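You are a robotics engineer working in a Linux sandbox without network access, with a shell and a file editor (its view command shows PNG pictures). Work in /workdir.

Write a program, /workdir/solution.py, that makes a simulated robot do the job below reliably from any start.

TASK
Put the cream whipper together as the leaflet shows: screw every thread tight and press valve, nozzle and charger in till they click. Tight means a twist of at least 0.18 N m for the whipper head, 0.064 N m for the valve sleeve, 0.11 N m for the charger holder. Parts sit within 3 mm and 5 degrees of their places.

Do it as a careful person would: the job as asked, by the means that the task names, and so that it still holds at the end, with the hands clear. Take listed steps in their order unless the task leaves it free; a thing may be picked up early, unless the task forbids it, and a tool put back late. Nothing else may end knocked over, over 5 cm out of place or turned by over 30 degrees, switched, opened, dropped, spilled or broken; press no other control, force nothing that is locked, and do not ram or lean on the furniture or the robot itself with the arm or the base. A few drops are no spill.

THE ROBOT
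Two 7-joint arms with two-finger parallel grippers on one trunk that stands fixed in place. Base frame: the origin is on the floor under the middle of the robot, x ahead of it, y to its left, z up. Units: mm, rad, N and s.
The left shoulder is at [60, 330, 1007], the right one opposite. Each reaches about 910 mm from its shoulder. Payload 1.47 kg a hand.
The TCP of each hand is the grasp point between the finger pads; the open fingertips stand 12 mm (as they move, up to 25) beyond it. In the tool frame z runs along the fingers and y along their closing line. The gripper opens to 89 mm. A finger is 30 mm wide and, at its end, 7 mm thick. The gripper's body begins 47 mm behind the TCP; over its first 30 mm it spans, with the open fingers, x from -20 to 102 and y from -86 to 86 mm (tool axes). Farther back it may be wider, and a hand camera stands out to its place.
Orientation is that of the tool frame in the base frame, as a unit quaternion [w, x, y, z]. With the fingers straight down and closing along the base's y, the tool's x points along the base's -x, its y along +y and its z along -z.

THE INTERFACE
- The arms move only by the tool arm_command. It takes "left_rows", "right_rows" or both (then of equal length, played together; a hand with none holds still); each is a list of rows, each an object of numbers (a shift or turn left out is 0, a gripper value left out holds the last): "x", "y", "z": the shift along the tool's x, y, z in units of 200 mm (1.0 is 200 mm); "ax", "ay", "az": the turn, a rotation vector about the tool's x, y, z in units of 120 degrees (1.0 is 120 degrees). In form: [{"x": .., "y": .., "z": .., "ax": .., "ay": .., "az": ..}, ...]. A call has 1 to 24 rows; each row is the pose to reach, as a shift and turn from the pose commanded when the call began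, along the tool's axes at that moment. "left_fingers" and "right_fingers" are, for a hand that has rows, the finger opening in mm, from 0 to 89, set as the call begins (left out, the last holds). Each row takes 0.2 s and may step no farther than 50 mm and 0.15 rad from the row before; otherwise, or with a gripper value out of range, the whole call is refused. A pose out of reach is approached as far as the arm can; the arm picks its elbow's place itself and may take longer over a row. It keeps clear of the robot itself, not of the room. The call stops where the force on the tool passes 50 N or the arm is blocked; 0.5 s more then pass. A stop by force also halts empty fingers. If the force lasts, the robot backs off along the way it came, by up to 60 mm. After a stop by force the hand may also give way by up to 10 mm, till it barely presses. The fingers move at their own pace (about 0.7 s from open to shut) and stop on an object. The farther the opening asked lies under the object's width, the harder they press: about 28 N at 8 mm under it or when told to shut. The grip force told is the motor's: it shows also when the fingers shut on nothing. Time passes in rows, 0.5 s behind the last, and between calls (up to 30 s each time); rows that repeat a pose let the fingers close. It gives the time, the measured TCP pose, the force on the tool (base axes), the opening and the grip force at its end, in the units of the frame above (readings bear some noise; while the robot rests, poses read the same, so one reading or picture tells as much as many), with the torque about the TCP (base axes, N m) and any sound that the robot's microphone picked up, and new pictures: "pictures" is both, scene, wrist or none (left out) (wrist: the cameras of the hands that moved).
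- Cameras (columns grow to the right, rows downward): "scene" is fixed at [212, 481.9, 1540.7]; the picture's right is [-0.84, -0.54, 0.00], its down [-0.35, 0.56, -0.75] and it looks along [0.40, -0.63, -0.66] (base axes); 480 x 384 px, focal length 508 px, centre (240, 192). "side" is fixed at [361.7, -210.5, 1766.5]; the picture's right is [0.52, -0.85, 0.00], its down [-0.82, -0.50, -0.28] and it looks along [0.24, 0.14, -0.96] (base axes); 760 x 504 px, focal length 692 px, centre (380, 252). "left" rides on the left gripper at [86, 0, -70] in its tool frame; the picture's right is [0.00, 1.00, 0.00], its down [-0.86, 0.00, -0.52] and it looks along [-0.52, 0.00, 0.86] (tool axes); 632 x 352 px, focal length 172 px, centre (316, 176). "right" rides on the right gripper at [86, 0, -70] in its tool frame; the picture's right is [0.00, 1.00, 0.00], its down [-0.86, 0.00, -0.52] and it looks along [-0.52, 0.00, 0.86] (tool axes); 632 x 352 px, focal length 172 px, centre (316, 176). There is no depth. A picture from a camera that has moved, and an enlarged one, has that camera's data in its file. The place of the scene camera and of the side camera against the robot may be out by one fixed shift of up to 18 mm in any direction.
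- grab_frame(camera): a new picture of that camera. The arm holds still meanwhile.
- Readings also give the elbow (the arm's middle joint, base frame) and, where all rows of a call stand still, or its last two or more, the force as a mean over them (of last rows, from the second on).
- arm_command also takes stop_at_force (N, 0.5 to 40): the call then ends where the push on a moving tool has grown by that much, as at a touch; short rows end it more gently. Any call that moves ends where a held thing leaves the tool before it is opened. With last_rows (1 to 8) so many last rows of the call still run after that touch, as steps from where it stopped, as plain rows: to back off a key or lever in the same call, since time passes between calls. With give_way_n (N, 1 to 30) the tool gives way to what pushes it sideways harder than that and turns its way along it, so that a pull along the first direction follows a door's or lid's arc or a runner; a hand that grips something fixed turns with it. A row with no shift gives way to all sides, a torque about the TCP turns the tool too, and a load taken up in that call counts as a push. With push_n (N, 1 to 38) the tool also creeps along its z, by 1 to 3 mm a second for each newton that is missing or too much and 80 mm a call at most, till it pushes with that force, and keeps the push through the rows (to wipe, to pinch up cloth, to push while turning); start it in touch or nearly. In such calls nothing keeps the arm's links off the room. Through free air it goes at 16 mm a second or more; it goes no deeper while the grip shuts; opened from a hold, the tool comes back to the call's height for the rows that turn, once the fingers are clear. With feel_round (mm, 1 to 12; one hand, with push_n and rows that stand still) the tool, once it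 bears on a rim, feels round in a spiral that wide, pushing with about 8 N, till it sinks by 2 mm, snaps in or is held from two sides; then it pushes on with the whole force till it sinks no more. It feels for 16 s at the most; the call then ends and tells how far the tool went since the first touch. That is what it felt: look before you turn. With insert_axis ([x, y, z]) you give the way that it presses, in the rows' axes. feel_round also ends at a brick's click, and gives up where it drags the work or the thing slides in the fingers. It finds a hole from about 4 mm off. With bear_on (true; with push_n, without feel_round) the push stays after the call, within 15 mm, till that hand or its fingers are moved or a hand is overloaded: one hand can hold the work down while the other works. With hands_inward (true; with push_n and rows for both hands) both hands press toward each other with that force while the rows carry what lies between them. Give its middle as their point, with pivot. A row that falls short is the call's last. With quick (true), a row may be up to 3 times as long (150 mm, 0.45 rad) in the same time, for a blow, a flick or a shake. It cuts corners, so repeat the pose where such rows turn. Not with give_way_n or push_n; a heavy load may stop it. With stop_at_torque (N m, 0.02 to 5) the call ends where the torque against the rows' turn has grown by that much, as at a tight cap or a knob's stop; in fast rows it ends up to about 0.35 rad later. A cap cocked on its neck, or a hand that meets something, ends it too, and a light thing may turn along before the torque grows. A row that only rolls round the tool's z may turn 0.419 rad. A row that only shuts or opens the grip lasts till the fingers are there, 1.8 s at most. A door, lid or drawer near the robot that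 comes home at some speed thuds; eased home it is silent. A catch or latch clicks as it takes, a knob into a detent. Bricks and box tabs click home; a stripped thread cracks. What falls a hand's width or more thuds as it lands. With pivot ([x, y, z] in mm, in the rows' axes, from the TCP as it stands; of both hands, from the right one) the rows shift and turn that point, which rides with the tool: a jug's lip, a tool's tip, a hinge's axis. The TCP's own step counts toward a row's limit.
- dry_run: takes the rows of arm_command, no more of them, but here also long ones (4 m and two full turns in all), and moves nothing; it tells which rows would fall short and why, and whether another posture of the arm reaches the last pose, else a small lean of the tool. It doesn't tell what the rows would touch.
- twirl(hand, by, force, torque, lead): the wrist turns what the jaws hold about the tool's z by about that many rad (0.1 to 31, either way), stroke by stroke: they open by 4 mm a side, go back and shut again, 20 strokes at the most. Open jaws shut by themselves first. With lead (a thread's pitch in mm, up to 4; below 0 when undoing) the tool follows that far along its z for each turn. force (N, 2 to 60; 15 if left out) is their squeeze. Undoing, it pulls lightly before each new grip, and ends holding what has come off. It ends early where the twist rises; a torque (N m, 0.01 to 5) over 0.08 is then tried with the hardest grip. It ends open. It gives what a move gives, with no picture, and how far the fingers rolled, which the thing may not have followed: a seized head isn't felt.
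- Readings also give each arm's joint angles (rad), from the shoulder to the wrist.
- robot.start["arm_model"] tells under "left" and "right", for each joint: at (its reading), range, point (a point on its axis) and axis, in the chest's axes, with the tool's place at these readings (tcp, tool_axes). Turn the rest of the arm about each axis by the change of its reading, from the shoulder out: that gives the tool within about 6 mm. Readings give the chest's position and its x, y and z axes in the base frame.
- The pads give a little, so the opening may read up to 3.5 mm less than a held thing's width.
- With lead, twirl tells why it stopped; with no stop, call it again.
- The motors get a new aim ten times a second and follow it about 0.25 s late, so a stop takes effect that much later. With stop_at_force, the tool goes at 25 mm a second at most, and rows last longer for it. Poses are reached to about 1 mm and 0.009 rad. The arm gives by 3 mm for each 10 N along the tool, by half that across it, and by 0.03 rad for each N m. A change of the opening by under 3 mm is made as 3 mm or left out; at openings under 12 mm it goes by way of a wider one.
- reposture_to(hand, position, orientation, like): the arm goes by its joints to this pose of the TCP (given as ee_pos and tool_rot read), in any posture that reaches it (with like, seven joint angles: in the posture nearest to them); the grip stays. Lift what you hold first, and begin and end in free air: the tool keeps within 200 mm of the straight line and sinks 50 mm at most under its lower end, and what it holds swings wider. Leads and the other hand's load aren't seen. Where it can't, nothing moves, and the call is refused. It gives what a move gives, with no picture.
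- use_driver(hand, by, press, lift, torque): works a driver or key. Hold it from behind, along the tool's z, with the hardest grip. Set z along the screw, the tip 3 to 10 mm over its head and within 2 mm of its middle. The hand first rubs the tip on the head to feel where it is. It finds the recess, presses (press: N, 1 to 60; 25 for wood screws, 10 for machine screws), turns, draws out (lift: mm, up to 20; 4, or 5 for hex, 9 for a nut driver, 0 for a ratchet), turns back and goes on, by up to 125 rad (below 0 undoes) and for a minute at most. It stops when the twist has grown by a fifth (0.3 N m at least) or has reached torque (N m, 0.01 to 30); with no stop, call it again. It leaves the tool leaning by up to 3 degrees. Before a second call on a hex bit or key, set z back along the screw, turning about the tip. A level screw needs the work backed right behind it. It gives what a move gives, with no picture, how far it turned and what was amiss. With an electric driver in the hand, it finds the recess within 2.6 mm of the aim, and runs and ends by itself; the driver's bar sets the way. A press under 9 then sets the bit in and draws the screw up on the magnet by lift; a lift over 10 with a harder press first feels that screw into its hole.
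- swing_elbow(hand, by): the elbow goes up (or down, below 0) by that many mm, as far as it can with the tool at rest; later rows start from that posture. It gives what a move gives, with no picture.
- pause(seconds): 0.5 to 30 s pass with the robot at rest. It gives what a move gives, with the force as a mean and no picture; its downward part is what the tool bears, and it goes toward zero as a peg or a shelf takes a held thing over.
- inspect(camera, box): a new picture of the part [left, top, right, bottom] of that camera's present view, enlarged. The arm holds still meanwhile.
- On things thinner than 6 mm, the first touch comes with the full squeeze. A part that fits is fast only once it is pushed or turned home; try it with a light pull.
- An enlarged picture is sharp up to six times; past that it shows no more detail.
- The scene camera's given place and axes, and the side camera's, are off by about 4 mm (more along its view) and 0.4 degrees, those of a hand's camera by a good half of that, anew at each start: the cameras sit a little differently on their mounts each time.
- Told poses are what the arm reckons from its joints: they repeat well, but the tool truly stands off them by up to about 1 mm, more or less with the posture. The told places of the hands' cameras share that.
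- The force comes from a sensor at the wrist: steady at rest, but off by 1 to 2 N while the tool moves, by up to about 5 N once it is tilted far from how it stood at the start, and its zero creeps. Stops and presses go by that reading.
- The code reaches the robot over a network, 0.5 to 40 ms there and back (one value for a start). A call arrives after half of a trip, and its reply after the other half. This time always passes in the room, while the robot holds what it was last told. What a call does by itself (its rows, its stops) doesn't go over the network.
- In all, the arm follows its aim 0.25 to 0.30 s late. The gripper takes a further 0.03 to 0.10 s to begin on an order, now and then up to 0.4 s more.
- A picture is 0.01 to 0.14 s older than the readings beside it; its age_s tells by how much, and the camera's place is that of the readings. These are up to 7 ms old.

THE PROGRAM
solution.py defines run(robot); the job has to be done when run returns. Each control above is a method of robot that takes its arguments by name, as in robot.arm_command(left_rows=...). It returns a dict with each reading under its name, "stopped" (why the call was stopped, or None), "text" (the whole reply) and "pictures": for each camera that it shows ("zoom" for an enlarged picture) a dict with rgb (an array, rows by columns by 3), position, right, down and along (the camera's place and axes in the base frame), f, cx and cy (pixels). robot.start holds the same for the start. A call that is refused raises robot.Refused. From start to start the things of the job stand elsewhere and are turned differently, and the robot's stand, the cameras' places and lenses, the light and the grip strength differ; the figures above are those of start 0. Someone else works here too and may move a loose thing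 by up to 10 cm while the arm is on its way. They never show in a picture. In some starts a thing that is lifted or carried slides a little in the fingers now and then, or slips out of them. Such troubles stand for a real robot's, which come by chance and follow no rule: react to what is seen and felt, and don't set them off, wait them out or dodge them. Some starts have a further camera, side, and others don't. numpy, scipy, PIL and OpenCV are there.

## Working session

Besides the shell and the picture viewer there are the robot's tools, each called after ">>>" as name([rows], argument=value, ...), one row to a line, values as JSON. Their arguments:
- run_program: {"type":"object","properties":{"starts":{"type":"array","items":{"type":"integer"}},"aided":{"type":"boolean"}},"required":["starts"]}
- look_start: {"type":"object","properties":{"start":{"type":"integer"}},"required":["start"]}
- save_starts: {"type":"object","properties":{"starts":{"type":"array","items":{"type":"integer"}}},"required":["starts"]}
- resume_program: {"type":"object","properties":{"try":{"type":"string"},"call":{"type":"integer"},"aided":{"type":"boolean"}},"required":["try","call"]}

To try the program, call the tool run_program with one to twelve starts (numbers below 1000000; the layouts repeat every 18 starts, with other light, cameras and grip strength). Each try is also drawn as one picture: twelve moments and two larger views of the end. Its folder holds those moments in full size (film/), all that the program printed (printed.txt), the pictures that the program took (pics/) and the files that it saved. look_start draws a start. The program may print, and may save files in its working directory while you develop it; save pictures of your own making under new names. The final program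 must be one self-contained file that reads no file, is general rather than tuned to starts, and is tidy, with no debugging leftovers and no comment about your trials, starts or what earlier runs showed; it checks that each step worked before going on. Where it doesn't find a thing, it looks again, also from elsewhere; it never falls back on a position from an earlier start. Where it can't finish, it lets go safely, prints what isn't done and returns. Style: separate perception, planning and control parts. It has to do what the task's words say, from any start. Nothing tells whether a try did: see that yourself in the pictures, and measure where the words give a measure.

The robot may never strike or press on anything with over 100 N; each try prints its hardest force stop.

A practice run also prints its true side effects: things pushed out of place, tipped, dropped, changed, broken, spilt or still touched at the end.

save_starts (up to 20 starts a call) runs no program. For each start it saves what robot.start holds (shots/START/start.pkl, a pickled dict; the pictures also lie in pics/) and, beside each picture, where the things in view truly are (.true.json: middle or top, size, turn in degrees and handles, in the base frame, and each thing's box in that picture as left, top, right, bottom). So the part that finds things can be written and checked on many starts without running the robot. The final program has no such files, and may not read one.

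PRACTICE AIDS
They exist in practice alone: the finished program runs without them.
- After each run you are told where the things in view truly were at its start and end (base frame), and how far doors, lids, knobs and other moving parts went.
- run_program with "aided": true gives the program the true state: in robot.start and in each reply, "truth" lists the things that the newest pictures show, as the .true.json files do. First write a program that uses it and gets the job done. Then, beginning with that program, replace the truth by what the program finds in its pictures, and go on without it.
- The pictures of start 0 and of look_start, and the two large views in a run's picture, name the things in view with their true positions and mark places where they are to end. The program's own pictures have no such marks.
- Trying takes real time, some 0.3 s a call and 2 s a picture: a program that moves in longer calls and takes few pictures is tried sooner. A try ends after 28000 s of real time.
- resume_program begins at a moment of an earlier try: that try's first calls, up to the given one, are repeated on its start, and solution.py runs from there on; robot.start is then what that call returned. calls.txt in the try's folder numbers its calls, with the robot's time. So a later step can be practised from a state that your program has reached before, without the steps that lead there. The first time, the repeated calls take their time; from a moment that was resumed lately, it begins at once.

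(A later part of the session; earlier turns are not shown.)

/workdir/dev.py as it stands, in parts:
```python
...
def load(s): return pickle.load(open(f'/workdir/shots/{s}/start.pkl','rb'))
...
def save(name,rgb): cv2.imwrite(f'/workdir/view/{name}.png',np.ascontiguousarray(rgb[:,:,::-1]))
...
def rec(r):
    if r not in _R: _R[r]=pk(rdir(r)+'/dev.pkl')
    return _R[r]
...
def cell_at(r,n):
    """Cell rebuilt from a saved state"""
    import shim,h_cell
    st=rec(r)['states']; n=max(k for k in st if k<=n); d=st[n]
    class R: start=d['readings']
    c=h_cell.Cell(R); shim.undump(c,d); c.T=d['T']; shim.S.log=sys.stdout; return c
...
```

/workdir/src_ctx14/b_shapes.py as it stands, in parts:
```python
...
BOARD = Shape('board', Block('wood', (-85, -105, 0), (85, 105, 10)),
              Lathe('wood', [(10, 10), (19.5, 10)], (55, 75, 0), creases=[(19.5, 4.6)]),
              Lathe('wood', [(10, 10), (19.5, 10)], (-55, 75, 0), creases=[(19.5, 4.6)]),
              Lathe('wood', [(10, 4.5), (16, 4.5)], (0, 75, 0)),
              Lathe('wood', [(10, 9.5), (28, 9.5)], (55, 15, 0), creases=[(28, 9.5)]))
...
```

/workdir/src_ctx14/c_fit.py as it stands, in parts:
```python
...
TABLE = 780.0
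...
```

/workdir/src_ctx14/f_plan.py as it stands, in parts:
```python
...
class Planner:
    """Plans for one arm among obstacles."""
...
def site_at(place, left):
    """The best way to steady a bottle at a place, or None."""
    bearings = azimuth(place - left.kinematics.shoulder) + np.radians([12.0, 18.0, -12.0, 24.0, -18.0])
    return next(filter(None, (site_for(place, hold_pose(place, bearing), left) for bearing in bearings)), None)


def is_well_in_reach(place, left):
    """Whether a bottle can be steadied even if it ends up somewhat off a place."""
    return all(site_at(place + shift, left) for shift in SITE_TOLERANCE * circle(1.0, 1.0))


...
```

View /workdir/runs/067_start423/film/07_579s.png

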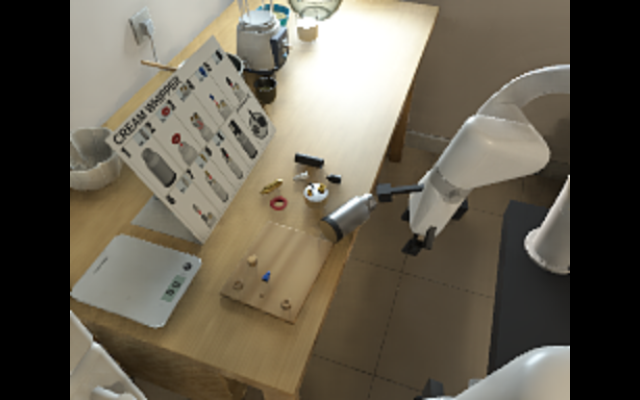

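```bash
cd /workdir && cp shim_solution.py solution.py && sed -n 175,362p src/h_cell.py
```

```text
        look_out(cell, cell.right, pose)
        views.append(cell.right.panorama())
        if len(views) < 2:
            continue
        if cell.room is None:
            cell.room, cell.board = find_room(views)
        corners = np.array([[cell.room.front - 40.0, RIGHTMOST], [cell.room.front + 380.0, cell.room.left + 50.0]])
        for part in (BOTTLE, HEAD, SEAL, HOLDER, CHARGER, SLEEVE, NOZZLE, VALVE):
            if part not in cell.poses:
                found = locate(part, views, corners.mean(axis=0), np.ptp(corners, axis=0) / 2,
                               functools.partial(cell.may_lie, part), cell.things())
                found = cell.room.admitted(part, found)
                if found and found[0].support > (FAINT if pose is LOOKOUTS['right'][-1] else SURE):
                    cell.note(part, found[0].pose)
        if len(cell.poses) == len(PARTS):
            return
    cell.empty_places = {part: [] for part in PARTS}
    raise Setback('not found: ' + ', '.join(part.name for part in PARTS if part not in cell.poses))


def find_room(views):
    front, left = find_table(views)
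    scale, leaflet = find_back_row(views, front, left)
    board = find_board(views, np.array([front + 140.0, left - 330.0]), np.array([80.0, 260.0]))
    return Room(front, left, scale, leaflet), board


def viewpoints(cell, arm, part, distances):
    """Poses that show a part from two sides, other ones after a setback, and a lying holder from one end too."""
    planner, pose = cell.planner(arm), cell.poses[part]

    def from_side(aside):
        return planner.viewpoint(pose(part.middle), part.span, 0.6 * aside, distances, arm.missed_goals)

    outward = unit((pose(part.middle) - arm.kinematics.shoulder) * [1, 1, 0])
    across = rot_z(0.5 * np.sin(2.4 * cell.setbacks)) @ np.cross(UP, outward)
    tools = [from_side(side * across) for side in (-1, 1)]
    if part is HOLDER and abs(pose.z @ outward) > 0.6 and all(tools):
        tools.append(from_side(-np.sign(pose.z @ outward) * pose.z))
    return sorted(filter(None, tools), key=lambda tool: np.linalg.norm(tool.p - arm.aim.p))


def best_eye(cell, part):
    """The arm whose camera gets the better view of a part."""
    for distances in ((200.0, 245.0, 300.0), (370.0, 450.0)):
        for arm in [cell.right] if cell.steadying else [cell.right, cell.left]:
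            if len(viewpoints(cell, arm, part, distances)) >= 2:
                return arm
    return cell.right


def blockers_of(cell, part):
    """The things that may hide a part."""
    middle = cell.poses[part](part.middle)
    near = [(other, pose) for other, pose in cell.things(part)
            if np.linalg.norm(pose(other.middle) - middle) < other.span + part.span + 0.6 * other.length]
    if SCALE.distance(cell.room.scale.local(middle)) < part.span + 10.0:
        near.append((SCALE, cell.room.scale))
    return near + (cell.left.body()[:1] if cell.steadying else [])


def examine(cell, part, arm=None):
    """Look at a part closely from two sides, and farther afield if it isn't there; gives the close views."""
    arm = arm or best_eye(cell, part)
    calibrate(cell, arm)
    wide = False
    for _ in range(4):
        before, views = cell.poses[part](part.middle), []
        for pose in viewpoints(cell, arm, part, (300.0, 370.0, 450.0) if wide else (200.0, 245.0, 300.0, 370.0, 450.0)):
            cell.travel(arm, pose)
            views.append(arm.look(before, 560.0 if wide else max(250.0, 3.2 * part.length)))
        sighting = recognise(cell, part, views, 140.0 if wide else 60.0) if views else None
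        if sighting:
            cell.note(part, sighting.pose)
            if not wide and np.linalg.norm(sighting.pose(part.middle) - before) < 35.0:
                refit_surroundings(cell, part, views)
                cell.examined.add(part)
                return views
        elif wide:
            break
        wide = sighting is None
    cell.forget(part)
    raise Setback(f'the {part.name} is not where it was')


def recognise(cell, part, views, reach):
    """The best sighting of a part near where it was, or None."""
    pose, blockers = cell.poses[part], blockers_of(cell, part)

    def around(floor=TABLE, allowed=cell.room.may_hold):
        return locate(part, views, pose(part.middle), np.array([reach, reach]), allowed, cell.things(part), floor)

    def over_head(points):
        return np.linalg.norm((points - cell.seat(HEAD).p)[..., :2], axis=-1) < HEAD.radius + 12.0

    def sunk_in_head(seen):
        return HEAD.solids[0].distance(cell.seat(HEAD).local(seen(part.skin))).min() < -4.5

    if part in SLENDER and BOTTLE in cell.poses and pose.p[2] > TABLE + BOTTLE.length:
        sight_whipper(cell, views, [(part, pose)])
        found = refine(part, [pose, cell.seat(part)], views, blockers)
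        if found[0].support < PLAUSIBLE or not cell.is_on_seat(part, found[0].pose):
            found += around() + around(cell.seat(HEAD).p[2] + HEAD.length + 4.0, over_head)
        found = [sighting for sighting in found if not sunk_in_head(sighting.pose)]
    else:
        found = refine(part, variants(part, pose), views, blockers)
        if found[0].support < SURE or on_end(part, found[0].pose) or part not in cell.examined:
            found += around()
    best = max(cell.room.admitted(part, found), key=lambda sighting: sighting.support, default=Sighting(pose, 0.0))
    if part is SEAL:
        # From above it looks alike either way up; the height of its flange tells.
        flipped = refine(part, [best.pose * Pose([0, 0, 17.0], rot_y(np.pi))], views, blockers)[0]
        best = min(best, flipped, key=lambda sighting: abs(cell.ground_gap(part, sighting.pose)) - sighting.pose.z[2])
    elif 1.5 < abs(cell.ground_gap(part, best.pose)) < 12.0:
        # One view tells no depth, or may take the part's shadow for the part: try the ground along each line of sight.
        sights = [best.pose(part.middle) - view.camera.p for view in views]
        starts = [best.pose.shifted(-cell.ground_gap(part, best.pose) / sight[2] * sight) for sight in sights]
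        choices = [best, refine(part, starts, views, blockers)[0]] if len(views) > 1 else [best._replace(pose=starts[0])]
        best = max(choices, key=lambda sighting: sighting.support)
    return Sighting(seated(cell, part, best.pose, views, blockers), best.support) if best.support > PLAUSIBLE else None


def seated(cell, part, pose, views, blockers):
    """A sighted pose, corrected by the knowledge that the part rests on the table or the board."""
    for _ in range(2):
        if abs(cell.ground_gap(part, pose)) > 3.0:
            break
        pose = levelled(part, pose)
        pose = pose.shifted(-cell.ground_gap(part, pose) * UP)
        pose = fit(part, pose, views, (2.0, 1.5), spread((3.0, 3.0, 0.01), (1e-3, 1e-3, 0.1)), blockers)
    return pose


def confirm(cell, arm, part, views):
    """A last look at a part from where the hand is, which adds to earlier views unless the part has moved."""
    pose, blockers = cell.poses[part], blockers_of(cell, part)
    view = arm.look(pose(part.middle), max(160.0, 2.8 * part.length))
    slack = spread(3.0, 1e-4 if part is BOTTLE and not overturned(part, pose) else 0.1)
    pose = fit(part, pose, views + [view], (3.0, 2.0, 1.0), slack, blockers)
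    if support(part, pose, [view], blockers) < 0.22:
        raise Setback(f'the {part.name} has moved')
    cell.note(part, seated(cell, part, pose, views + [view], blockers))


def refit_surroundings(cell, part, views):
    """Bring the board, the scale, the leaflet and a part's neighbours up to date from close views of it."""
    middle = cell.poses[part](part.middle)
    if BOARD.distance(cell.board.local(middle)) < 60.0:
        cell.board = fit_level(BOARD, cell.board, views, (4.0, 2.0, 1.5), cell.things())
    if SCALE.distance(cell.room.scale.local(middle)) < 60.0:
        cell.room.scale = fit_level(SCALE, cell.room.scale, views, (4.0, 2.0, 1.5), cell.things())
    sheet = cell.room.leaflet * LEAFLET_SLOPE
    if LEAFLET.distance(sheet.local(middle)) < part.span + 30.0:
        blockers = cell.things() + [(SCALE, cell.room.scale)]
        sheet = fit(LEAFLET, sheet, views, (4.0, 2.0, 1.5), spread((4.0, 4.0, 0.05), 1e-4), blockers, 3.0)
        cell.room.leaflet = sheet * LEAFLET_SLOPE.inverse()
    for other, pose in cell.things(part, *cell.fitted):
        if other.distance(pose.local(middle)) < part.span + 25.0:
            blockers = blockers_of(cell, other)
            sighting = refine(other, [pose], views, blockers)[0]
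            if sighting.support > SURE:
                cell.note(other, seated(cell, other, sighting.pose, views, blockers))


def sight_whipper(cell, views, blockers=(), yaw_slack=0.15):
    """Bring the whipper's place and turn up to date, and make the views agree on it; gives how well they bear it out."""
    members = [(part, SEATS[part].place) for part in cell.fitted]
    body, blockers = Assembly(members), list(blockers) + (cell.left.body()[:1] if cell.steadying else [])
    slack = spread((4.0, 4.0, 0.05), (1e-3, 1e-3, yaw_slack if HEAD in cell.fitted else 1e-4))
    pose = fit(body, cell.poses[BOTTLE], views, (5.0, 3.0, 1.5), slack, blockers)
    quality = support(body, pose, views, blockers)
    if quality > 0.2:
        cell.note(BOTTLE, pose)
        for view in views if len(views) > 1 else ():
            shown = fit(body, pose, [view], (4.0, 2.0, 1.5), spread((3.0, 3.0, 0.01), 1e-4, view.camera.R), blockers)
            view.camera = view.camera.shifted(pose.p - shown.p)
    return quality


def sight_load(cell, arm):
    """See how the load sits in the fingers now; the first two holds in which it shows poorly are given up."""
    part, held = arm.load.part, arm.load.held
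    view = arm.look(arm.pose(held(part.middle)), max(110.0, 2.6 * part.length))
    sighting = find_in_hand(part, held, view)
    if sighting.support < (0.36 if cell.poor_holds[part] < 2 else 0.2):
        cell.poor_holds[part] += 1
        raise Setback(f'the {part.name} does not show well in the hand')
    arm.load = arm.load._replace(held=sighting.pose)
```

>>> run_program(starts=[423], aided=true)

```text
start 423: the program ran to its end; ended at 574 s after 361 calls; force stops 0; side effects: none; picture: runs/068_start423/film.png
truly, at the start (base frame, mm): whipper bottle middle [665.0, -282.0, 847.0], turned -79.0 degrees; red seal middle [561.0, 106.0, 785.0], turned 144.0 degrees; whipper head middle [562.0, -231.0, 800.0], turned 82.0 degrees; blue valve middle [707.0, 126.0, 787.0], turned 140.0 degrees; valve sleeve middle [585.0, -4.0, 801.0], turned -42.0 degrees; star nozzle middle [641.0, 133.0, 788.0], turned 148.0 degrees; cream charger middle [734.0, -263.0, 789.0], turned 151.0 degrees; charger holder middle [577.0, -70.0, 803.0], turned 92.0 degrees; whipper parts board middle [625.0, -54.0, 794.0], turned -94.0 degrees
truly, at the end (base frame, mm): whipper bottle middle [641.0, -156.0, 857.0], turned -79.0 degrees; red seal middle [678.0, -241.0, 785.0], turned 8.0 degrees; whipper head middle [626.0, -460.0, 800.0], turned -89.0 degrees; blue valve middle [618.0, -280.0, 787.0], turned 135.0 degrees; valve sleeve middle [618.0, -2.0, 801.0], turned 135.0 degrees; star nozzle middle [637.0, -320.0, 788.0], turned -45.0 degrees; cream charger middle [734.0, -263.0, 789.0], turned 151.0 degrees; charger holder middle [618.0, -382.0, 794.0], turned -90.0 degrees
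truly, parts that move: kitchen scale tare button slides from 0 (shut) to 2 (open) mm: -0 at the start, -0 to -0 on the way, -0 at the end; blender speed dial turns from 0 (shut) to 135 (open) degrees: 0 at the start, 0 to 0 on the way, 0 at the end
```

```bash
cd /workdir && cp solution_v4.py solution.py && cut -c1-165 runs/068_start423/log.txt | grep -v " -$" | head -120
```

```text
    0 #0 SURVEY
    9 #27   survey bottle at [ 664.8 -283.5  847.5] tilt0 az0 ERR[-0.2 -1.5  0.5] t0
    9 #27   survey head at [ 563.3 -231.9  801.3] tilt8 az82 ERR[ 1.3 -0.9  1.3] t0 dyaw0
    9 #27   survey seal at [562.  105.  785.7] tilt7 az0 ERR[ 1.  -1.   0.7] t0
    9 #27   survey holder at [578.1 -70.8 803.2] tilt90 az113 ERR[ 1.1 -0.8  0.2] t90
    9 #27   survey charger at [ 735.3 -266.4  787.9] tilt91 az-119 ERR[ 1.3 -3.4 -1.1] t90
    9 #27   survey sleeve at [587.3  -4.4 800.7] tilt79 az-95 ERR[ 2.3 -0.4 -0.3] t90
    9 #27   survey nozzle at [642.7 131.7 789.4] tilt98 az-143 ERR[ 1.7 -1.3  1.4] t99
    9 #27   survey valve at [710.1 125.6 786.5] tilt95 az50 ERR[ 3.1 -0.4 -0.5] t90
    9 #27   room 497.5 179.0 [892.9  68.2 780. ] [ 810.3 -268.8  780. ] [628.  -54.8 780. ]
   34 #31   see charger at [ 734.4 -264.2  789. ] tilt90 az-120 ERR[ 0.4 -1.2 -0. ] t90 s1.04 [29, 31]
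   41 #36   see head at [ 562.5 -231.6  801.1] tilt3 az81 ERR[ 0.5 -0.6  1.1] t0 dyaw-1 s0.98 [33, 36]
   47 #40   see holder at [577.7 -69.5 803.4] tilt90 az113 ERR[0.7 0.5 0.4] t90 s1.07 [38, 40]
   51 #44   see sleeve at [586.4  -4.5 801. ] tilt90 az-93 ERR[ 1.4 -0.5 -0. ] t90 s1.17 [42, 44]
   54 #48   see seal at [561.3 104.4 785. ] tilt0 az1 ERR[ 0.3 -1.6 -0. ] t0 s1.00 [46, 48]
   58 #52   see valve at [707.5 125.3 786.8] tilt90 az51 ERR[ 0.5 -0.7 -0.2] t90 s1.02 [50, 52]
   63 #56   see nozzle at [641.4 132.2 788.6] tilt99 az-142 ERR[ 0.4 -0.8  0.6] t99 s0.98 [54, 56]
   69 #60   see bottle at [ 665.  -282.8  847.5] tilt0 az-0 ERR[ 0.  -0.8  0.5] t0 s1.12 [58, 60]
   69 #60 PICK right bottle cost0.0 open55 lean0
   73 #63   confirm bottle at [ 664.9 -282.3  847.5] tilt0 az-0 ERR[-0.1 -0.3  0.5] t0
   79 #67   holds w42.7 f27.8
   79 #67 PUT [ 642.5 -155.   847.5]
   93 #75   see seal at [561.1 104.4 785. ] tilt0 az2 ERR[ 0.1 -1.6 -0. ] t0 s0.99 [73, 75]
   93 #75 PICK right seal cost0.0 open55 lean0
   98 #79   confirm seal at [561.2 104.3 785. ] tilt0 az2 ERR[ 0.2 -1.7 -0. ] t0
  104 #83   holds w25.2 f3.8
  104 #83 PUT [ 677.5 -241.   785. ]
  128 #93   see seal at [ 678.7 -242.1  785. ] tilt0 az-0 ERR[ 0.7 -1.1  0. ] t0 s1.00 [91, 93]
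  145 #106   see valve at [706.5 125.3 786.8] tilt90 az50 ERR[-0.5 -0.7 -0.2] t90 s1.03 [103, 106]
  145 #106 PICK left valve cost0.1 open27 lean0
  150 #109   confirm valve at [706.6 125.6 786.8] tilt90 az51 ERR[-0.4 -0.4 -0.2] t90
  157 #113   holds w13.7 f25.8
  157 #113 PUT [597.5  79.  786.8]
  180 #125   see valve at [597.7  78.1 786.8] tilt90 az133 ERR[ 0.7 -1.9 -0.2] t90 s1.03 [123, 125]
  185 #129   see valve at [598.1  78.3 786.8] tilt90 az134 ERR[ 1.1 -1.7 -0.2] t90 s1.03 [127, 129]
  185 #129 PICK right valve cost0.1 open27 lean0
  188 #132   confirm valve at [598.1  78.5 786.8] tilt90 az134 ERR[ 1.1 -1.5 -0.2] t90
  194 #136   holds w13.2 f23.0
  194 #136 PUT [ 617.5 -281.   786.8]
  218 #146   see valve at [ 618.9 -281.7  786.8] tilt90 az46 ERR[ 0.9 -1.7 -0.2] t90 s0.96 [143, 146]
  226 #151   see sleeve at [588.   -5.3 801. ] tilt90 az-92 ERR[-0.  -1.3 -0. ] t90 s1.11 [148, 151]
  226 #151 PICK right sleeve cost0.5 open35 lean0
  232 #154   confirm sleeve at [587.9  -5.3 801. ] tilt90 az-92 ERR[-0.1 -1.3 -0. ] t90
  238 #158   holds w21.6 f22.4
  238 #158 PUT [617.5  -1.  801. ]
  252 #166   see sleeve at [618.   -3.4 801. ] tilt90 az45 ERR[ 0.  -1.4 -0. ] t90 s1.00 [164, 166]
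  259 #170   see nozzle at [641.7 132.3 788.6] tilt99 az-142 ERR[ 0.7 -0.7  0.6] t99 s1.01 [168, 170]
  259 #170 PICK right nozzle cost0.6 open31 lean9
  264 #174   confirm nozzle at [641.4 132.7 788.6] tilt99 az-143 ERR[ 0.4 -0.3  0.6] t99
  271 #178   holds w16.8 f25.7
  271 #178 PUT [ 637.5 -321.   789. ]
  295 #187   see nozzle at [ 637.2 -320.7  789. ] tilt90 az46 ERR[ 0.2 -0.7  1. ] t90 s0.86 [185, 187]
  301 #191   see holder at [579.4 -69.2 803.4] tilt90 az113 ERR[ 0.4 -0.2 -0.6] t90 s1.09 [189, 191]
  301 #191 PICK right holder cost0.2 open40 lean0
  306 #194   confirm holder at [579.7 -69.2 803.4] tilt90 az113 ERR[ 0.7 -0.2 -0.6] t90
  313 #198   holds w26.4 f22.8
  313 #198 PUT [ 617.5 -381.   793.4]
  313 #198   route 3 5s [580.  -69.7 841.3] [ 616.8 -381.   831.5]
  337 #210   see holder at [ 618.1 -382.7  793.4] tilt90 az-1 ERR[ 0.1 -0.7 -0.6] t90 s1.01 [205, 207, 210]
  337 #210 STEADY
  343 #214   see bottle at [ 644.1 -157.4  851.5] tilt0 az-0 ERR[ 2.1 -3.4 -5.5] t0 s0.70 [212, 214]
  343 #214   whipper s0.43 bottle at [ 644.1 -157.4  851.5] tilt0 az-0 ERR[ 2.1 -3.4 -5.5] t0
  356 #220   whipper s0.55 bottle at [ 645.  -150.5  851.5] tilt0 az-0 ERR[ 3.   3.5 -5.5] t0
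  368 #227 >> Setback: the bottle has moved.
  368 #227 STEADY
  374 #232   see bottle at [ 643.4 -154.4  857.5] tilt0 az-0 ERR[ 1.4 -0.4  0.5] t0 s0.83 [229, 232]
  374 #232   whipper s0.59 bottle at [ 643.4 -154.4  857.5] tilt0 az-0 ERR[ 1.4 -0.4  0.5] t0
  374 #232   steady w85.2 f0.1 [ 644.1 -157.4  780. ]
  380 #237   see bottle at [ 643.2 -155.4  857.5] tilt0 az-0 ERR[ 1.2 -1.4  0.5] t0 s1.01 [235, 237]
  380 #237 PICK right bottle cost0.0 open55 lean0
  383 #240   confirm bottle at [ 642.9 -155.1  857.5] tilt0 az-0 ERR[ 0.9 -1.1  0.5] t0
  389 #244   holds w42.5 f26.8
  389 #244 PUT [ 644.1 -157.4  847.5]
  398 #252   see head at [ 562.2 -231.   800. ] tilt0 az81 ERR[ 0.2  0.  -0. ] t0 dyaw-1 s1.03 [250, 252]
  398 #252 PICK right head cost0.0 open69 lean0
  403 #255   confirm head at [ 562.3 -231.   800. ] tilt0 az81 ERR[ 0.3 -0.  -0. ] t0 dyaw-1
  410 #259   holds w56.9 f28.0
  410 #259 PUT [ 617.5 -461.   794. ]
  428 #268   see head at [ 626.7 -461.   800. ] tilt0 az-90 ERR[ 0.7 -1.   0. ] t0 dyaw-1 s0.92 [266, 268]
  428 #268 STEADY
  436 #272   see bottle at [ 642.2 -154.6  851.5] tilt0 az-0 ERR[-0.8  1.4 -5.5] t0 s0.67 [270, 272]
  436 #272   whipper s0.42 bottle at [ 642.3 -154.6  851.5] tilt0 az-0 ERR[-0.7  1.4 -5.5] t0
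  447 #277   whipper s0.51 bottle at [ 643.4 -150.6  851.5] tilt0 az-0 ERR[ 0.4  5.4 -5.5] t0
  459 #285 >> Setback: the bottle has moved.
  459 #285 STEADY
  468 #291   see bottle at [ 643.3 -157.1  857.5] tilt0 az-0 ERR[ 0.3 -1.1  0.5] t0 s0.95 [288, 291]
  468 #291   whipper s0.64 bottle at [ 643.3 -157.2  857.5] tilt0 az-0 ERR[ 0.3 -1.2  0.5] t0
  468 #291   steady w85.2 f0.0 [ 642.3 -154.6  780. ]
  474 #295   see bottle at [ 643.2 -157.2  857.5] tilt0 az-0 ERR[ 0.2 -1.2  0.5] t0 s1.02 [293, 295]
  474 #295 PICK right bottle cost0.0 open55 lean0
  478 #298   confirm bottle at [ 643.4 -157.2  857.5] tilt0 az-0 ERR[ 0.4 -1.2  0.5] t0
  485 #302   holds w42.5 f27.6
  485 #302 PUT [ 642.3 -154.6  847.5]
  489 #306 STEADY
  494 #310   see bottle at [ 641.4 -156.2  851.5] tilt0 az-0 ERR[-0.6 -2.2 -5.5] t0 s0.73 [308, 310]
  494 #310   whipper s0.45 bottle at [ 641.4 -156.2  851.5] tilt0 az-0 ERR[-0.6 -2.2 -5.5] t0
  504 #315   whipper s0.53 bottle at [ 642.1 -148.7  851.5] tilt0 az-0 ERR[ 0.1  5.3 -5.5] t0
  516 #323 >> Setback: the bottle has moved.
  516 #323 STEADY
  524 #328   see bottle at [ 642.  -154.6  857.5] tilt0 az-0 ERR[ 0.  -0.6  0.5] t0 s0.91 [325, 328]
  524 #328   whipper s0.61 bottle at [ 642.1 -154.6  857.5] tilt0 az-0 ERR[ 0.1 -0.6  0.5] t0
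  524 #328   steady w85.2 f0.1 [ 641.4 -156.2  780. ]
  529 #332   see bottle at [ 642.7 -154.3  857.5] tilt0 az-0 ERR[ 0.7 -0.3  0.5] t0 s0.97 [330, 332]
  529 #332 PICK right bottle cost0.0 open55 lean0
  533 #336   confirm bottle at [ 642.5 -154.3  857.5] tilt0 az-0 ERR[ 0.5 -0.3  0.5] t0
  540 #340   holds w42.5 f27.9
  540 #340 PUT [ 641.4 -156.2  847.5]
  544 #344 STEADY
  550 #348   see bottle at [ 640.3 -154.8  851.5] tilt0 az-0 ERR[-0.7  1.2 -5.5] t0 s0.68 [346, 348]
  550 #348   whipper s0.42 bottle at [ 640.4 -154.8  851.5] tilt0 az-0 ERR[-0.6  1.2 -5.5] t0
  561 #353   whipper s0.51 bottle at [ 641.3 -150.   851.5] tilt0 az-0 ERR[ 0.3  6.  -5.5] t0
  574 #361 >> Setback: the bottle has moved.
  574 #361 END real 421s cpu 98s
```

```bash
cd /workdir && sed -n '/^Site/,$p' src/f_plan.py
```

```text
Site = namedtuple('Site', 'place hold body')
HOLD_APPROACH = 75.0
SITE_TOLERANCE = 10.0


def hold_pose(place, bearing):
    """The left hand round the bottle's waist, leaning down, with its camera underneath."""
    R = tool_axes(bearing, np.radians(68.0), np.pi)
    return Pose(np.r_[place[:2], TABLE + 89.0] - 13.0 * R[:, 2], R)


def hold_path(hold):
    """From free air down to the hold."""
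    far = hold * Pose([0, 0, -190.0])
    return [far.shifted(80.0 * UP), far, hold * Pose([0, 0, -HOLD_APPROACH]), hold]


def site_for(place, hold, left):
    """The site at which the left arm's planner steadies a bottle by some hold, or None if it cannot get there."""
    path = hold_path(hold)
    postures = [left.posture(tool, 8.0) for tool in path]
    if (all(q is not None and q[5] < 0 for q in postures) and np.ptp([q[6] for q in postures]) < 1.0
            and left.gap(path, 85.0).min() > 2.0):
        return Site(np.r_[place[:2], TABLE], hold, arm_body(left.kinematics, postures[-1], hold, 62.0, ARM_BERTH + 12.0))
    return None


def site_at(place, left):
    """The best way to steady a bottle at a place, or None."""
    bearings = azimuth(place - left.kinematics.shoulder) + np.radians([12.0, 18.0, -12.0, 24.0, -18.0])
    return next(filter(None, (site_for(place, hold_pose(place, bearing), left) for bearing in bearings)), None)


def is_well_in_reach(place, left):
    """Whether a bottle can be steadied even if it ends up somewhat off a place."""
    return all(site_at(place + shift, left) for shift in SITE_TOLERANCE * circle(1.0, 1.0))


def site_away_from(point, site, left):
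    """A site near by, farther from a point, to which the left hand can carry the whipper low over the table; or None."""
    away = unit((site.place - point) * [1, 1, 0])
    for shift in (60.0 * rot_z(angle) @ away for angle in np.radians([0, 20, -20, 40, -40, 60, -60, 80, -80, 95, -95])):
        path = np.array([BOTTLE.skin + site.place + share * shift + 5.0 * UP for share in (0.15, 0.3, 0.6, 1.0)])
        if 70.0 < (site.place + shift)[0] - left.room.front < 175.0 and clearance(path, 0.0, left.obstacles).min() > -1.0:
            moved = site_for(site.place + shift, site.hold.shifted(shift), left)
            if moved and is_well_in_reach(moved.place, left):
                return moved
    return None


def crowding(site):
    """The room that the bottle, the hand that steadies it and the hand that works on it take up."""
    column = Shape('column', Lathe('steel', [(0, 52), (140, 52)]))
    return site.body[:1] + [(gripper(85.0), site.hold * Pose([0, 0, -HOLD_APPROACH])), (column, Pose(site.place))]


def choose_site(left, parts):
    """Where to build the whipper: well inside the table and the left arm's reach, to the right, in the way of few parts."""
    room, options = left.room, []
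    for inset, y in itertools.product(np.arange(85.0, 170.0, 15.0), np.arange(-440.0, -150.0, 15.0)):
        site = site_at(np.array([room.front + inset, y, TABLE]), left)
        if site:
            gaps = np.array([clearance(pose(part.skin), 0.0, crowding(site)) for part, pose in parts])
            cost = 2.0 * np.sum(gaps < 8.0) + np.sum(1 - np.clip(gaps, 0, 30) / 30) + abs(inset - 125.0) / 30.0 + y / 120.0
            options.append((cost, site))
    sites = (site for _, site in sorted(options, key=lambda option: option[0]))
    return next((site for site in sites if is_well_in_reach(site.place, left)), None)


def resting_places(part, near, room, board, obstacles):
    """Free level resting poses for a part, on the table or the board, the nearest first."""
    grid = level_grid((room.front + 150.0, room.left - 420.0), (130.0, 400.0), 20.0, TABLE).reshape(-1, 3)
    options = []
    for yaw in np.radians([0.0, 45.0, 90.0, -45.0, -90.0, 135.0]):
        R = align(UP, heading(yaw)) if part in SLENDER else rot_z(yaw - np.pi / 2)
        rest = Pose(part.radius * UP - R @ part.middle if part in SLENDER else 0 * UP, R)
        skins = grid[:, None] + rest(part.surface(12.0))
        beyond_board = np.max(np.abs(board.local(skins)[..., :2]) - BOARD.solids[0].half[:2], axis=-1)
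        on_board, inset = beyond_board.max(axis=1) < -12.0, room.inset(skins).min(axis=1)
        gap = clearance(skins + (10.0 * on_board[:, None, None] + 14.0) * UP, 0.0, obstacles)
        apart = clearance(skins, 0.0, [(shape, pose) for shape, pose in obstacles if shape in PARTS])
        good = (on_board | (beyond_board.min(axis=1) > 15.0)) & (inset > 28.0) & (gap > 13.0) & (apart > 26.0)
        risk = np.linalg.norm(grid - near, axis=1) + 200.0 * ramp(inset, 80.0, 25.0) + 60.0 * on_board + 10.0 * abs(yaw)
        options += [(risk[i], rest.shifted(grid[i] + 10.0 * on_board[i] * UP)) for i in np.flatnonzero(good)]
    return [rest for _, rest in sorted(options, key=lambda option: option[0])]
```

```bash
cd /workdir && cat > t0.py <<'EOF'
from dev import *
from j_job import *
import glob,json
for r in ('068_start423','065_start159','065_start160'):
    n=min(k for k in rec(r)['states'] if k>=56)
    c=cell_at(r,n); left=Planner(c.left.kinematics,c.room,[(BOARD,c.board)])
    print(r,n,'front',c.room.front,'shoulder',c.left.kinematics.shoulder,'board',c.board.p)
    ys=np.arange(-440.0,-150.0,15.0); print('     ',' '.join('%4d'%y for y in ys))
    for inset in np.arange(70.0,170.0,15.0):
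        row=[]
        for y in ys:
            s=site_at(np.array([c.room.front+inset,y,TABLE]),left)
            row.append('   .' if not s else '   W' if is_well_in_reach(s.place,left) else '   s')
        print('%4d '%inset,' '.join(row))
for f in sorted(glob.glob('runs/067_start423/pics/*.json')):
    k=int(f.split('/')[-1].split('_')[0])
    if 340<=k<=382 and 'zoom' in f: print(f.split('/')[-1], {a:b for a,b in json.load(open(f)).items() if a in('position','along')})
EOF
python t0.py; ls runs/067_start423/pics | grep png | sed -n 95,150p | tr '\n' ' '
```

```text
068_start423 56 front 497.5 shoulder [  60.1  330.  1007.2] board [625.4 -54.7 780. ]
      -440 -425 -410 -395 -380 -365 -350 -335 -320 -305 -290 -275 -260 -245 -230 -215 -200 -185 -170 -155
  70     .    .    .    .    .    .    s    W    W    W    W    W    W    W    W    W    W    W    W    W
  85     .    .    .    .    .    .    .    s    W    W    W    W    W    W    W    W    W    W    W    W
 100     .    .    .    .    .    .    .    .    W    W    W    W    W    W    W    W    W    W    W    W
 115     .    .    .    .    .    .    .    .    s    W    W    W    W    W    W    W    W    W    W    W
 130     .    .    .    .    .    .    .    .    .    s    W    W    W    W    W    W    W    W    W    W
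 145     .    .    .    .    .    .    .    .    .    .    s    W    W    W    W    W    W    W    W    W
 160     .    .    .    .    .    .    .    .    .    .    .    s    W    W    W    W    W    W    W    W
065_start159 61 front 448.0 shoulder [  59.9  330.  1007.2] board [595.2  74.7 780. ]
      -440 -425 -410 -395 -380 -365 -350 -335 -320 -305 -290 -275 -260 -245 -230 -215 -200 -185 -170 -155
  70     .    .    .    .    s    W    W    W    W    W    W    W    W    W    W    W    W    W    W    W
  85     .    .    .    .    s    W    W    W    W    W    W    W    W    W    W    W    W    W    W    W
 100     .    .    .    .    .    s    W    W    W    W    W    W    W    W    W    W    W    W    W    W
 115     .    .    .    .    .    .    s    W    W    W    W    W    W    W    W    W    W    W    W    W
 130     .    .    .    .    .    .    .    W    W    W    W    W    W    W    W    W    W    W    W    W
 145     .    .    .    .    .    .    .    s    W    W    W    W    W    W    W    W    W    W    W    W
 160     .    .    .    .    .    .    .    .    s    W    W    W    W    W    W    W    W    W    W    W
065_start160 59 front 496.0 shoulder [  60.   330.1 1007.1] board [662.7  11.6 780. ]
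      -440 -425 -410 -395 -380 -365 -350 -335 -320 -305 -290 -275 -260 -245 -230 -215 -200 -185 -170 -155
  70     .    .    .    .    .    .    s    W    W    W    W    W    W    W    W    W    W    W    W    W
  85     .    .    .    .    .    .    .    s    W    W    W    W    W    W    W    W    W    W    W    W
 100     .    .    .    .    .    .    .    s    W    W    W    W    W    W    W    W    W    W    W    W
 115     .    .    .    .    .    .    .    .    s    W    W    W    W    W    W    W    W    W    W    W
 130     .    .    .    .    .    .    .    .    .    s    W    W    W    W    W    W    W    W    W    W
 145     .    .    .    .    .    .    .    .    .    .    s    W    W    W    W    W    W    W    W    W
 160     .    .    .    .    .    .    .    .    .    .    .    s    W    W    W    W    W    W    W    W
344_zoom.json {'position': [671.3, -239.8, 1025.5], 'along': [-0.2334, -0.0689, -0.9699]}
347_zoom.json {'position': [540.9, -83.4, 1017.9], 'along': [-0.2314, -0.0685, -0.9705]}
349_zoom.json {'position': [540.8, -87.6, 1023.5], 'along': [-0.2316, -0.0665, -0.9705]}
351_zoom.json {'position': [670.7, -245.0, 1031.9], 'along': [-0.2326, -0.0694, -0.9701]}
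353_zoom.json {'position': [708.6, -125.6, 1047.1], 'along': [-0.4832, -0.1871, -0.8552]}
364_zoom.json {'position': [669.9, -246.4, 1022.1], 'along': [-0.2302, -0.0691, -0.9707]}
366_zoom.json {'position': [541.4, -89.6, 1012.6], 'along': [-0.2306, -0.0685, -0.9707]}
368_zoom.json {'position': [457.7, -150.1, 977.2], 'along': [-0.2311, -0.0485, -0.9717]}
371_zoom.json {'position': [574.1, -316.8, 985.6], 'along': [-0.2333, -0.0501, -0.9712]}
373_zoom.json {'position': [576.6, -314.6, 985.6], 'along': [-0.2339, -0.0505, -0.971]}
376_zoom.json {'position': [459.5, -147.0, 976.9], 'along': [-0.2335, -0.0503, -0.971]}
1060_zoom.png 1061_zoom.png 1062_zoom.png 1063_zoom.png 1064_zoom.png 1065_zoom.png 1066_zoom.png 1067_zoom.png 1068_zoom.png 1069_zoom.png 1073_zoom.png 1074_zoom.png 1075_zoom.png 1076_zoom.png 1077_zoom.png 1078_zoom.png 1079_zoom.png 107_zoom.png 1080_zoom.png 1081_zoom.png 1082_zoom.png 1086_zoom.png 1087_zoom.png 1088_zoom.png 1089_zoom.png 1090_zoom.png 1091_zoom.png 1092_zoom.png 1093_zoom.png 1094_zoom.png 1095_zoom.png 1098_zoom.png 1099_zoom.png 109_zoom.png 1100_zoom.png 1101_zoom.png 1102_zoom.png 1103_zoom.png 1104_zoom.png 1105_zoom.png 1106_zoom.png 1107_zoom.png 1111_zoom.png 1112_zoom.png 1113_zoom.png 1114_zoom.png 1115_zoom.png 1116_zoom.png 1117_zoom.png 1118_zoom.png 1119_zoom.png 111_zoom.png 1120_zoom.png 1125_zoom.png 1126_zoom.png 1127_zoom.png 
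```

```bash
cd /workdir && cat > t0.py <<'EOF'
import glob,json,numpy as np
from PIL import Image,ImageDraw
d='runs/067_start423/'
calls=[l.split() for l in open(d+'calls.txt')]; ins=[c for c in calls if c[3]=='inspect']
z=sorted(glob.glob(d+'pics/*_zoom.json'),key=lambda f:int(f.split('/')[-1].split('_')[0])); print(len(ins),len(z))
sel=[(c,f) for c,f in zip(ins,z) if 530<float(c[1])<600]
W=Image.new('RGB',(5*300,3*300))
for i,(c,f) in enumerate(sel[:15]):
    j=json.load(open(f)); print(c[:2],f.split('/')[-1],j['position'])
    im=Image.open(f.replace('json','png')).convert('RGB'); im.thumbnail((300,300)); ImageDraw.Draw(im).text((3,3),c[0]+' '+c[1],fill='yellow'); W.paste(im,(i%5*300,i//5*300))
W.save('view/a.png')
EOF
python t0.py
```

```text
968 968
['343', '536.7'] 385_zoom.json [527.8, -239.4, 960.5]
['356', '561.3'] 399_zoom.json [540.7, -89.5, 1013.6]
['358', '562.9'] 401_zoom.json [669.7, -247.8, 1022.6]
['360', '564.7'] 403_zoom.json [689.5, -292.4, 1108.7]
['362', '566.7'] 405_zoom.json [496.3, -54.5, 1096.5]
['364', '569.0'] 407_zoom.json [435.6, -146.0, 980.3]
['367', '572.0'] 410_zoom.json [555.4, -310.6, 988.7]
['369', '574.1'] 412_zoom.json [555.7, -311.4, 985.6]
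['372', '577.0'] 415_zoom.json [436.9, -146.5, 977.4]
['380', '591.7'] 424_zoom.json [507.0, -237.4, 961.4]
```

View /workdir/view/a.png

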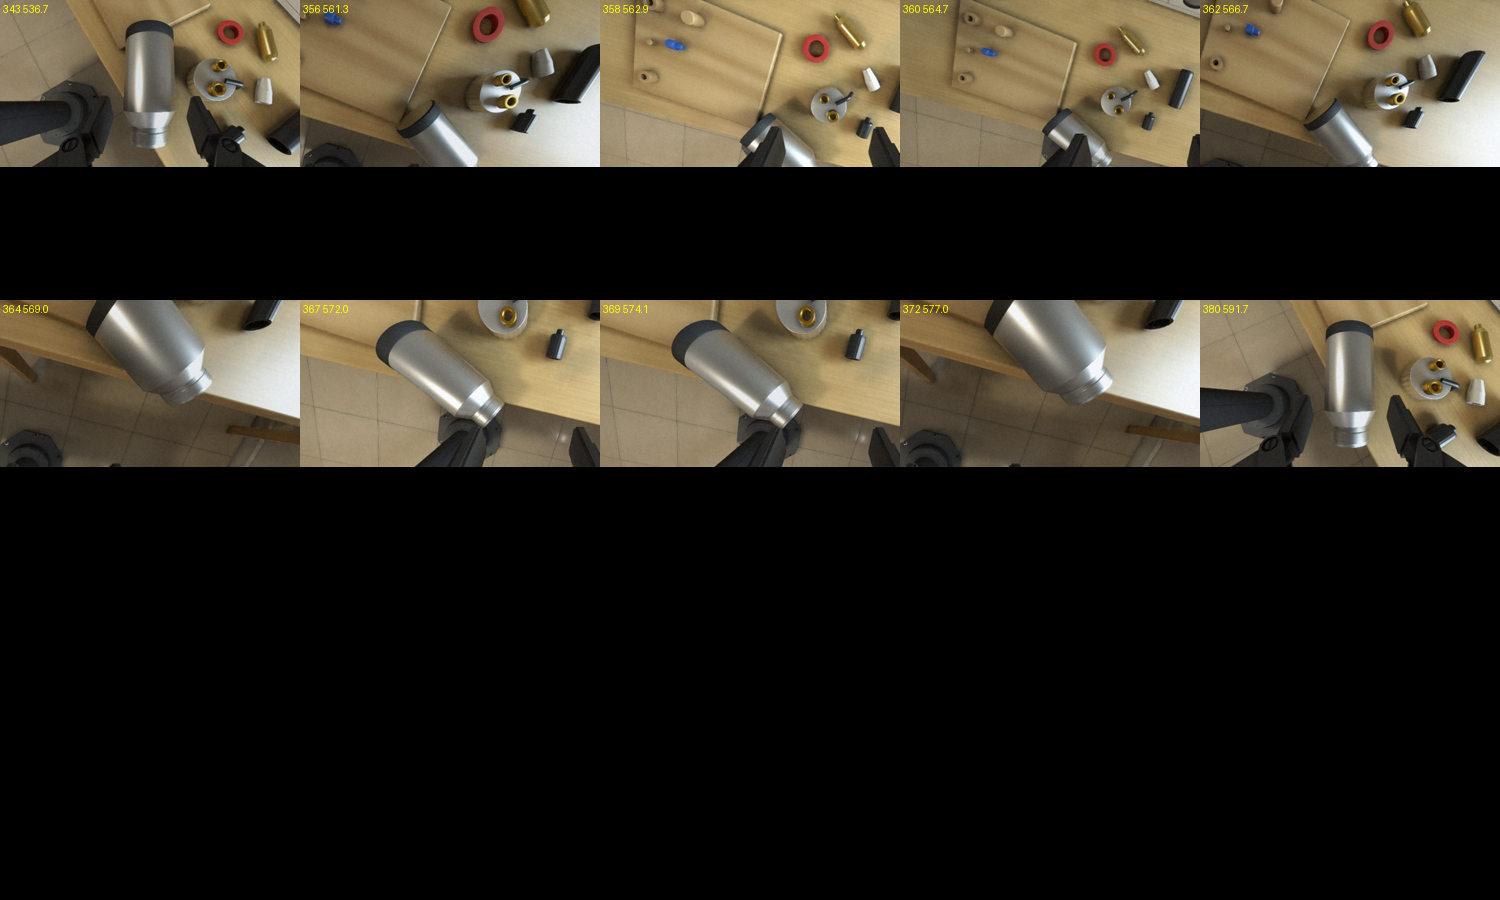

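```bash
cd /workdir && sed -i 's/if 530<float(c\[1\])<600/if 478<float(c[1])<520 or 595<float(c[1])<640/; s/(5\*300,3\*300)/(5*300,4*170)/; s/sel\[:15\]/sel[:20]/; s/i\/\/5\*300/i\/\/5*170/; s/; print(c\[:2\].*$//' t0.py && python t0.py
```

```text
968 968
```

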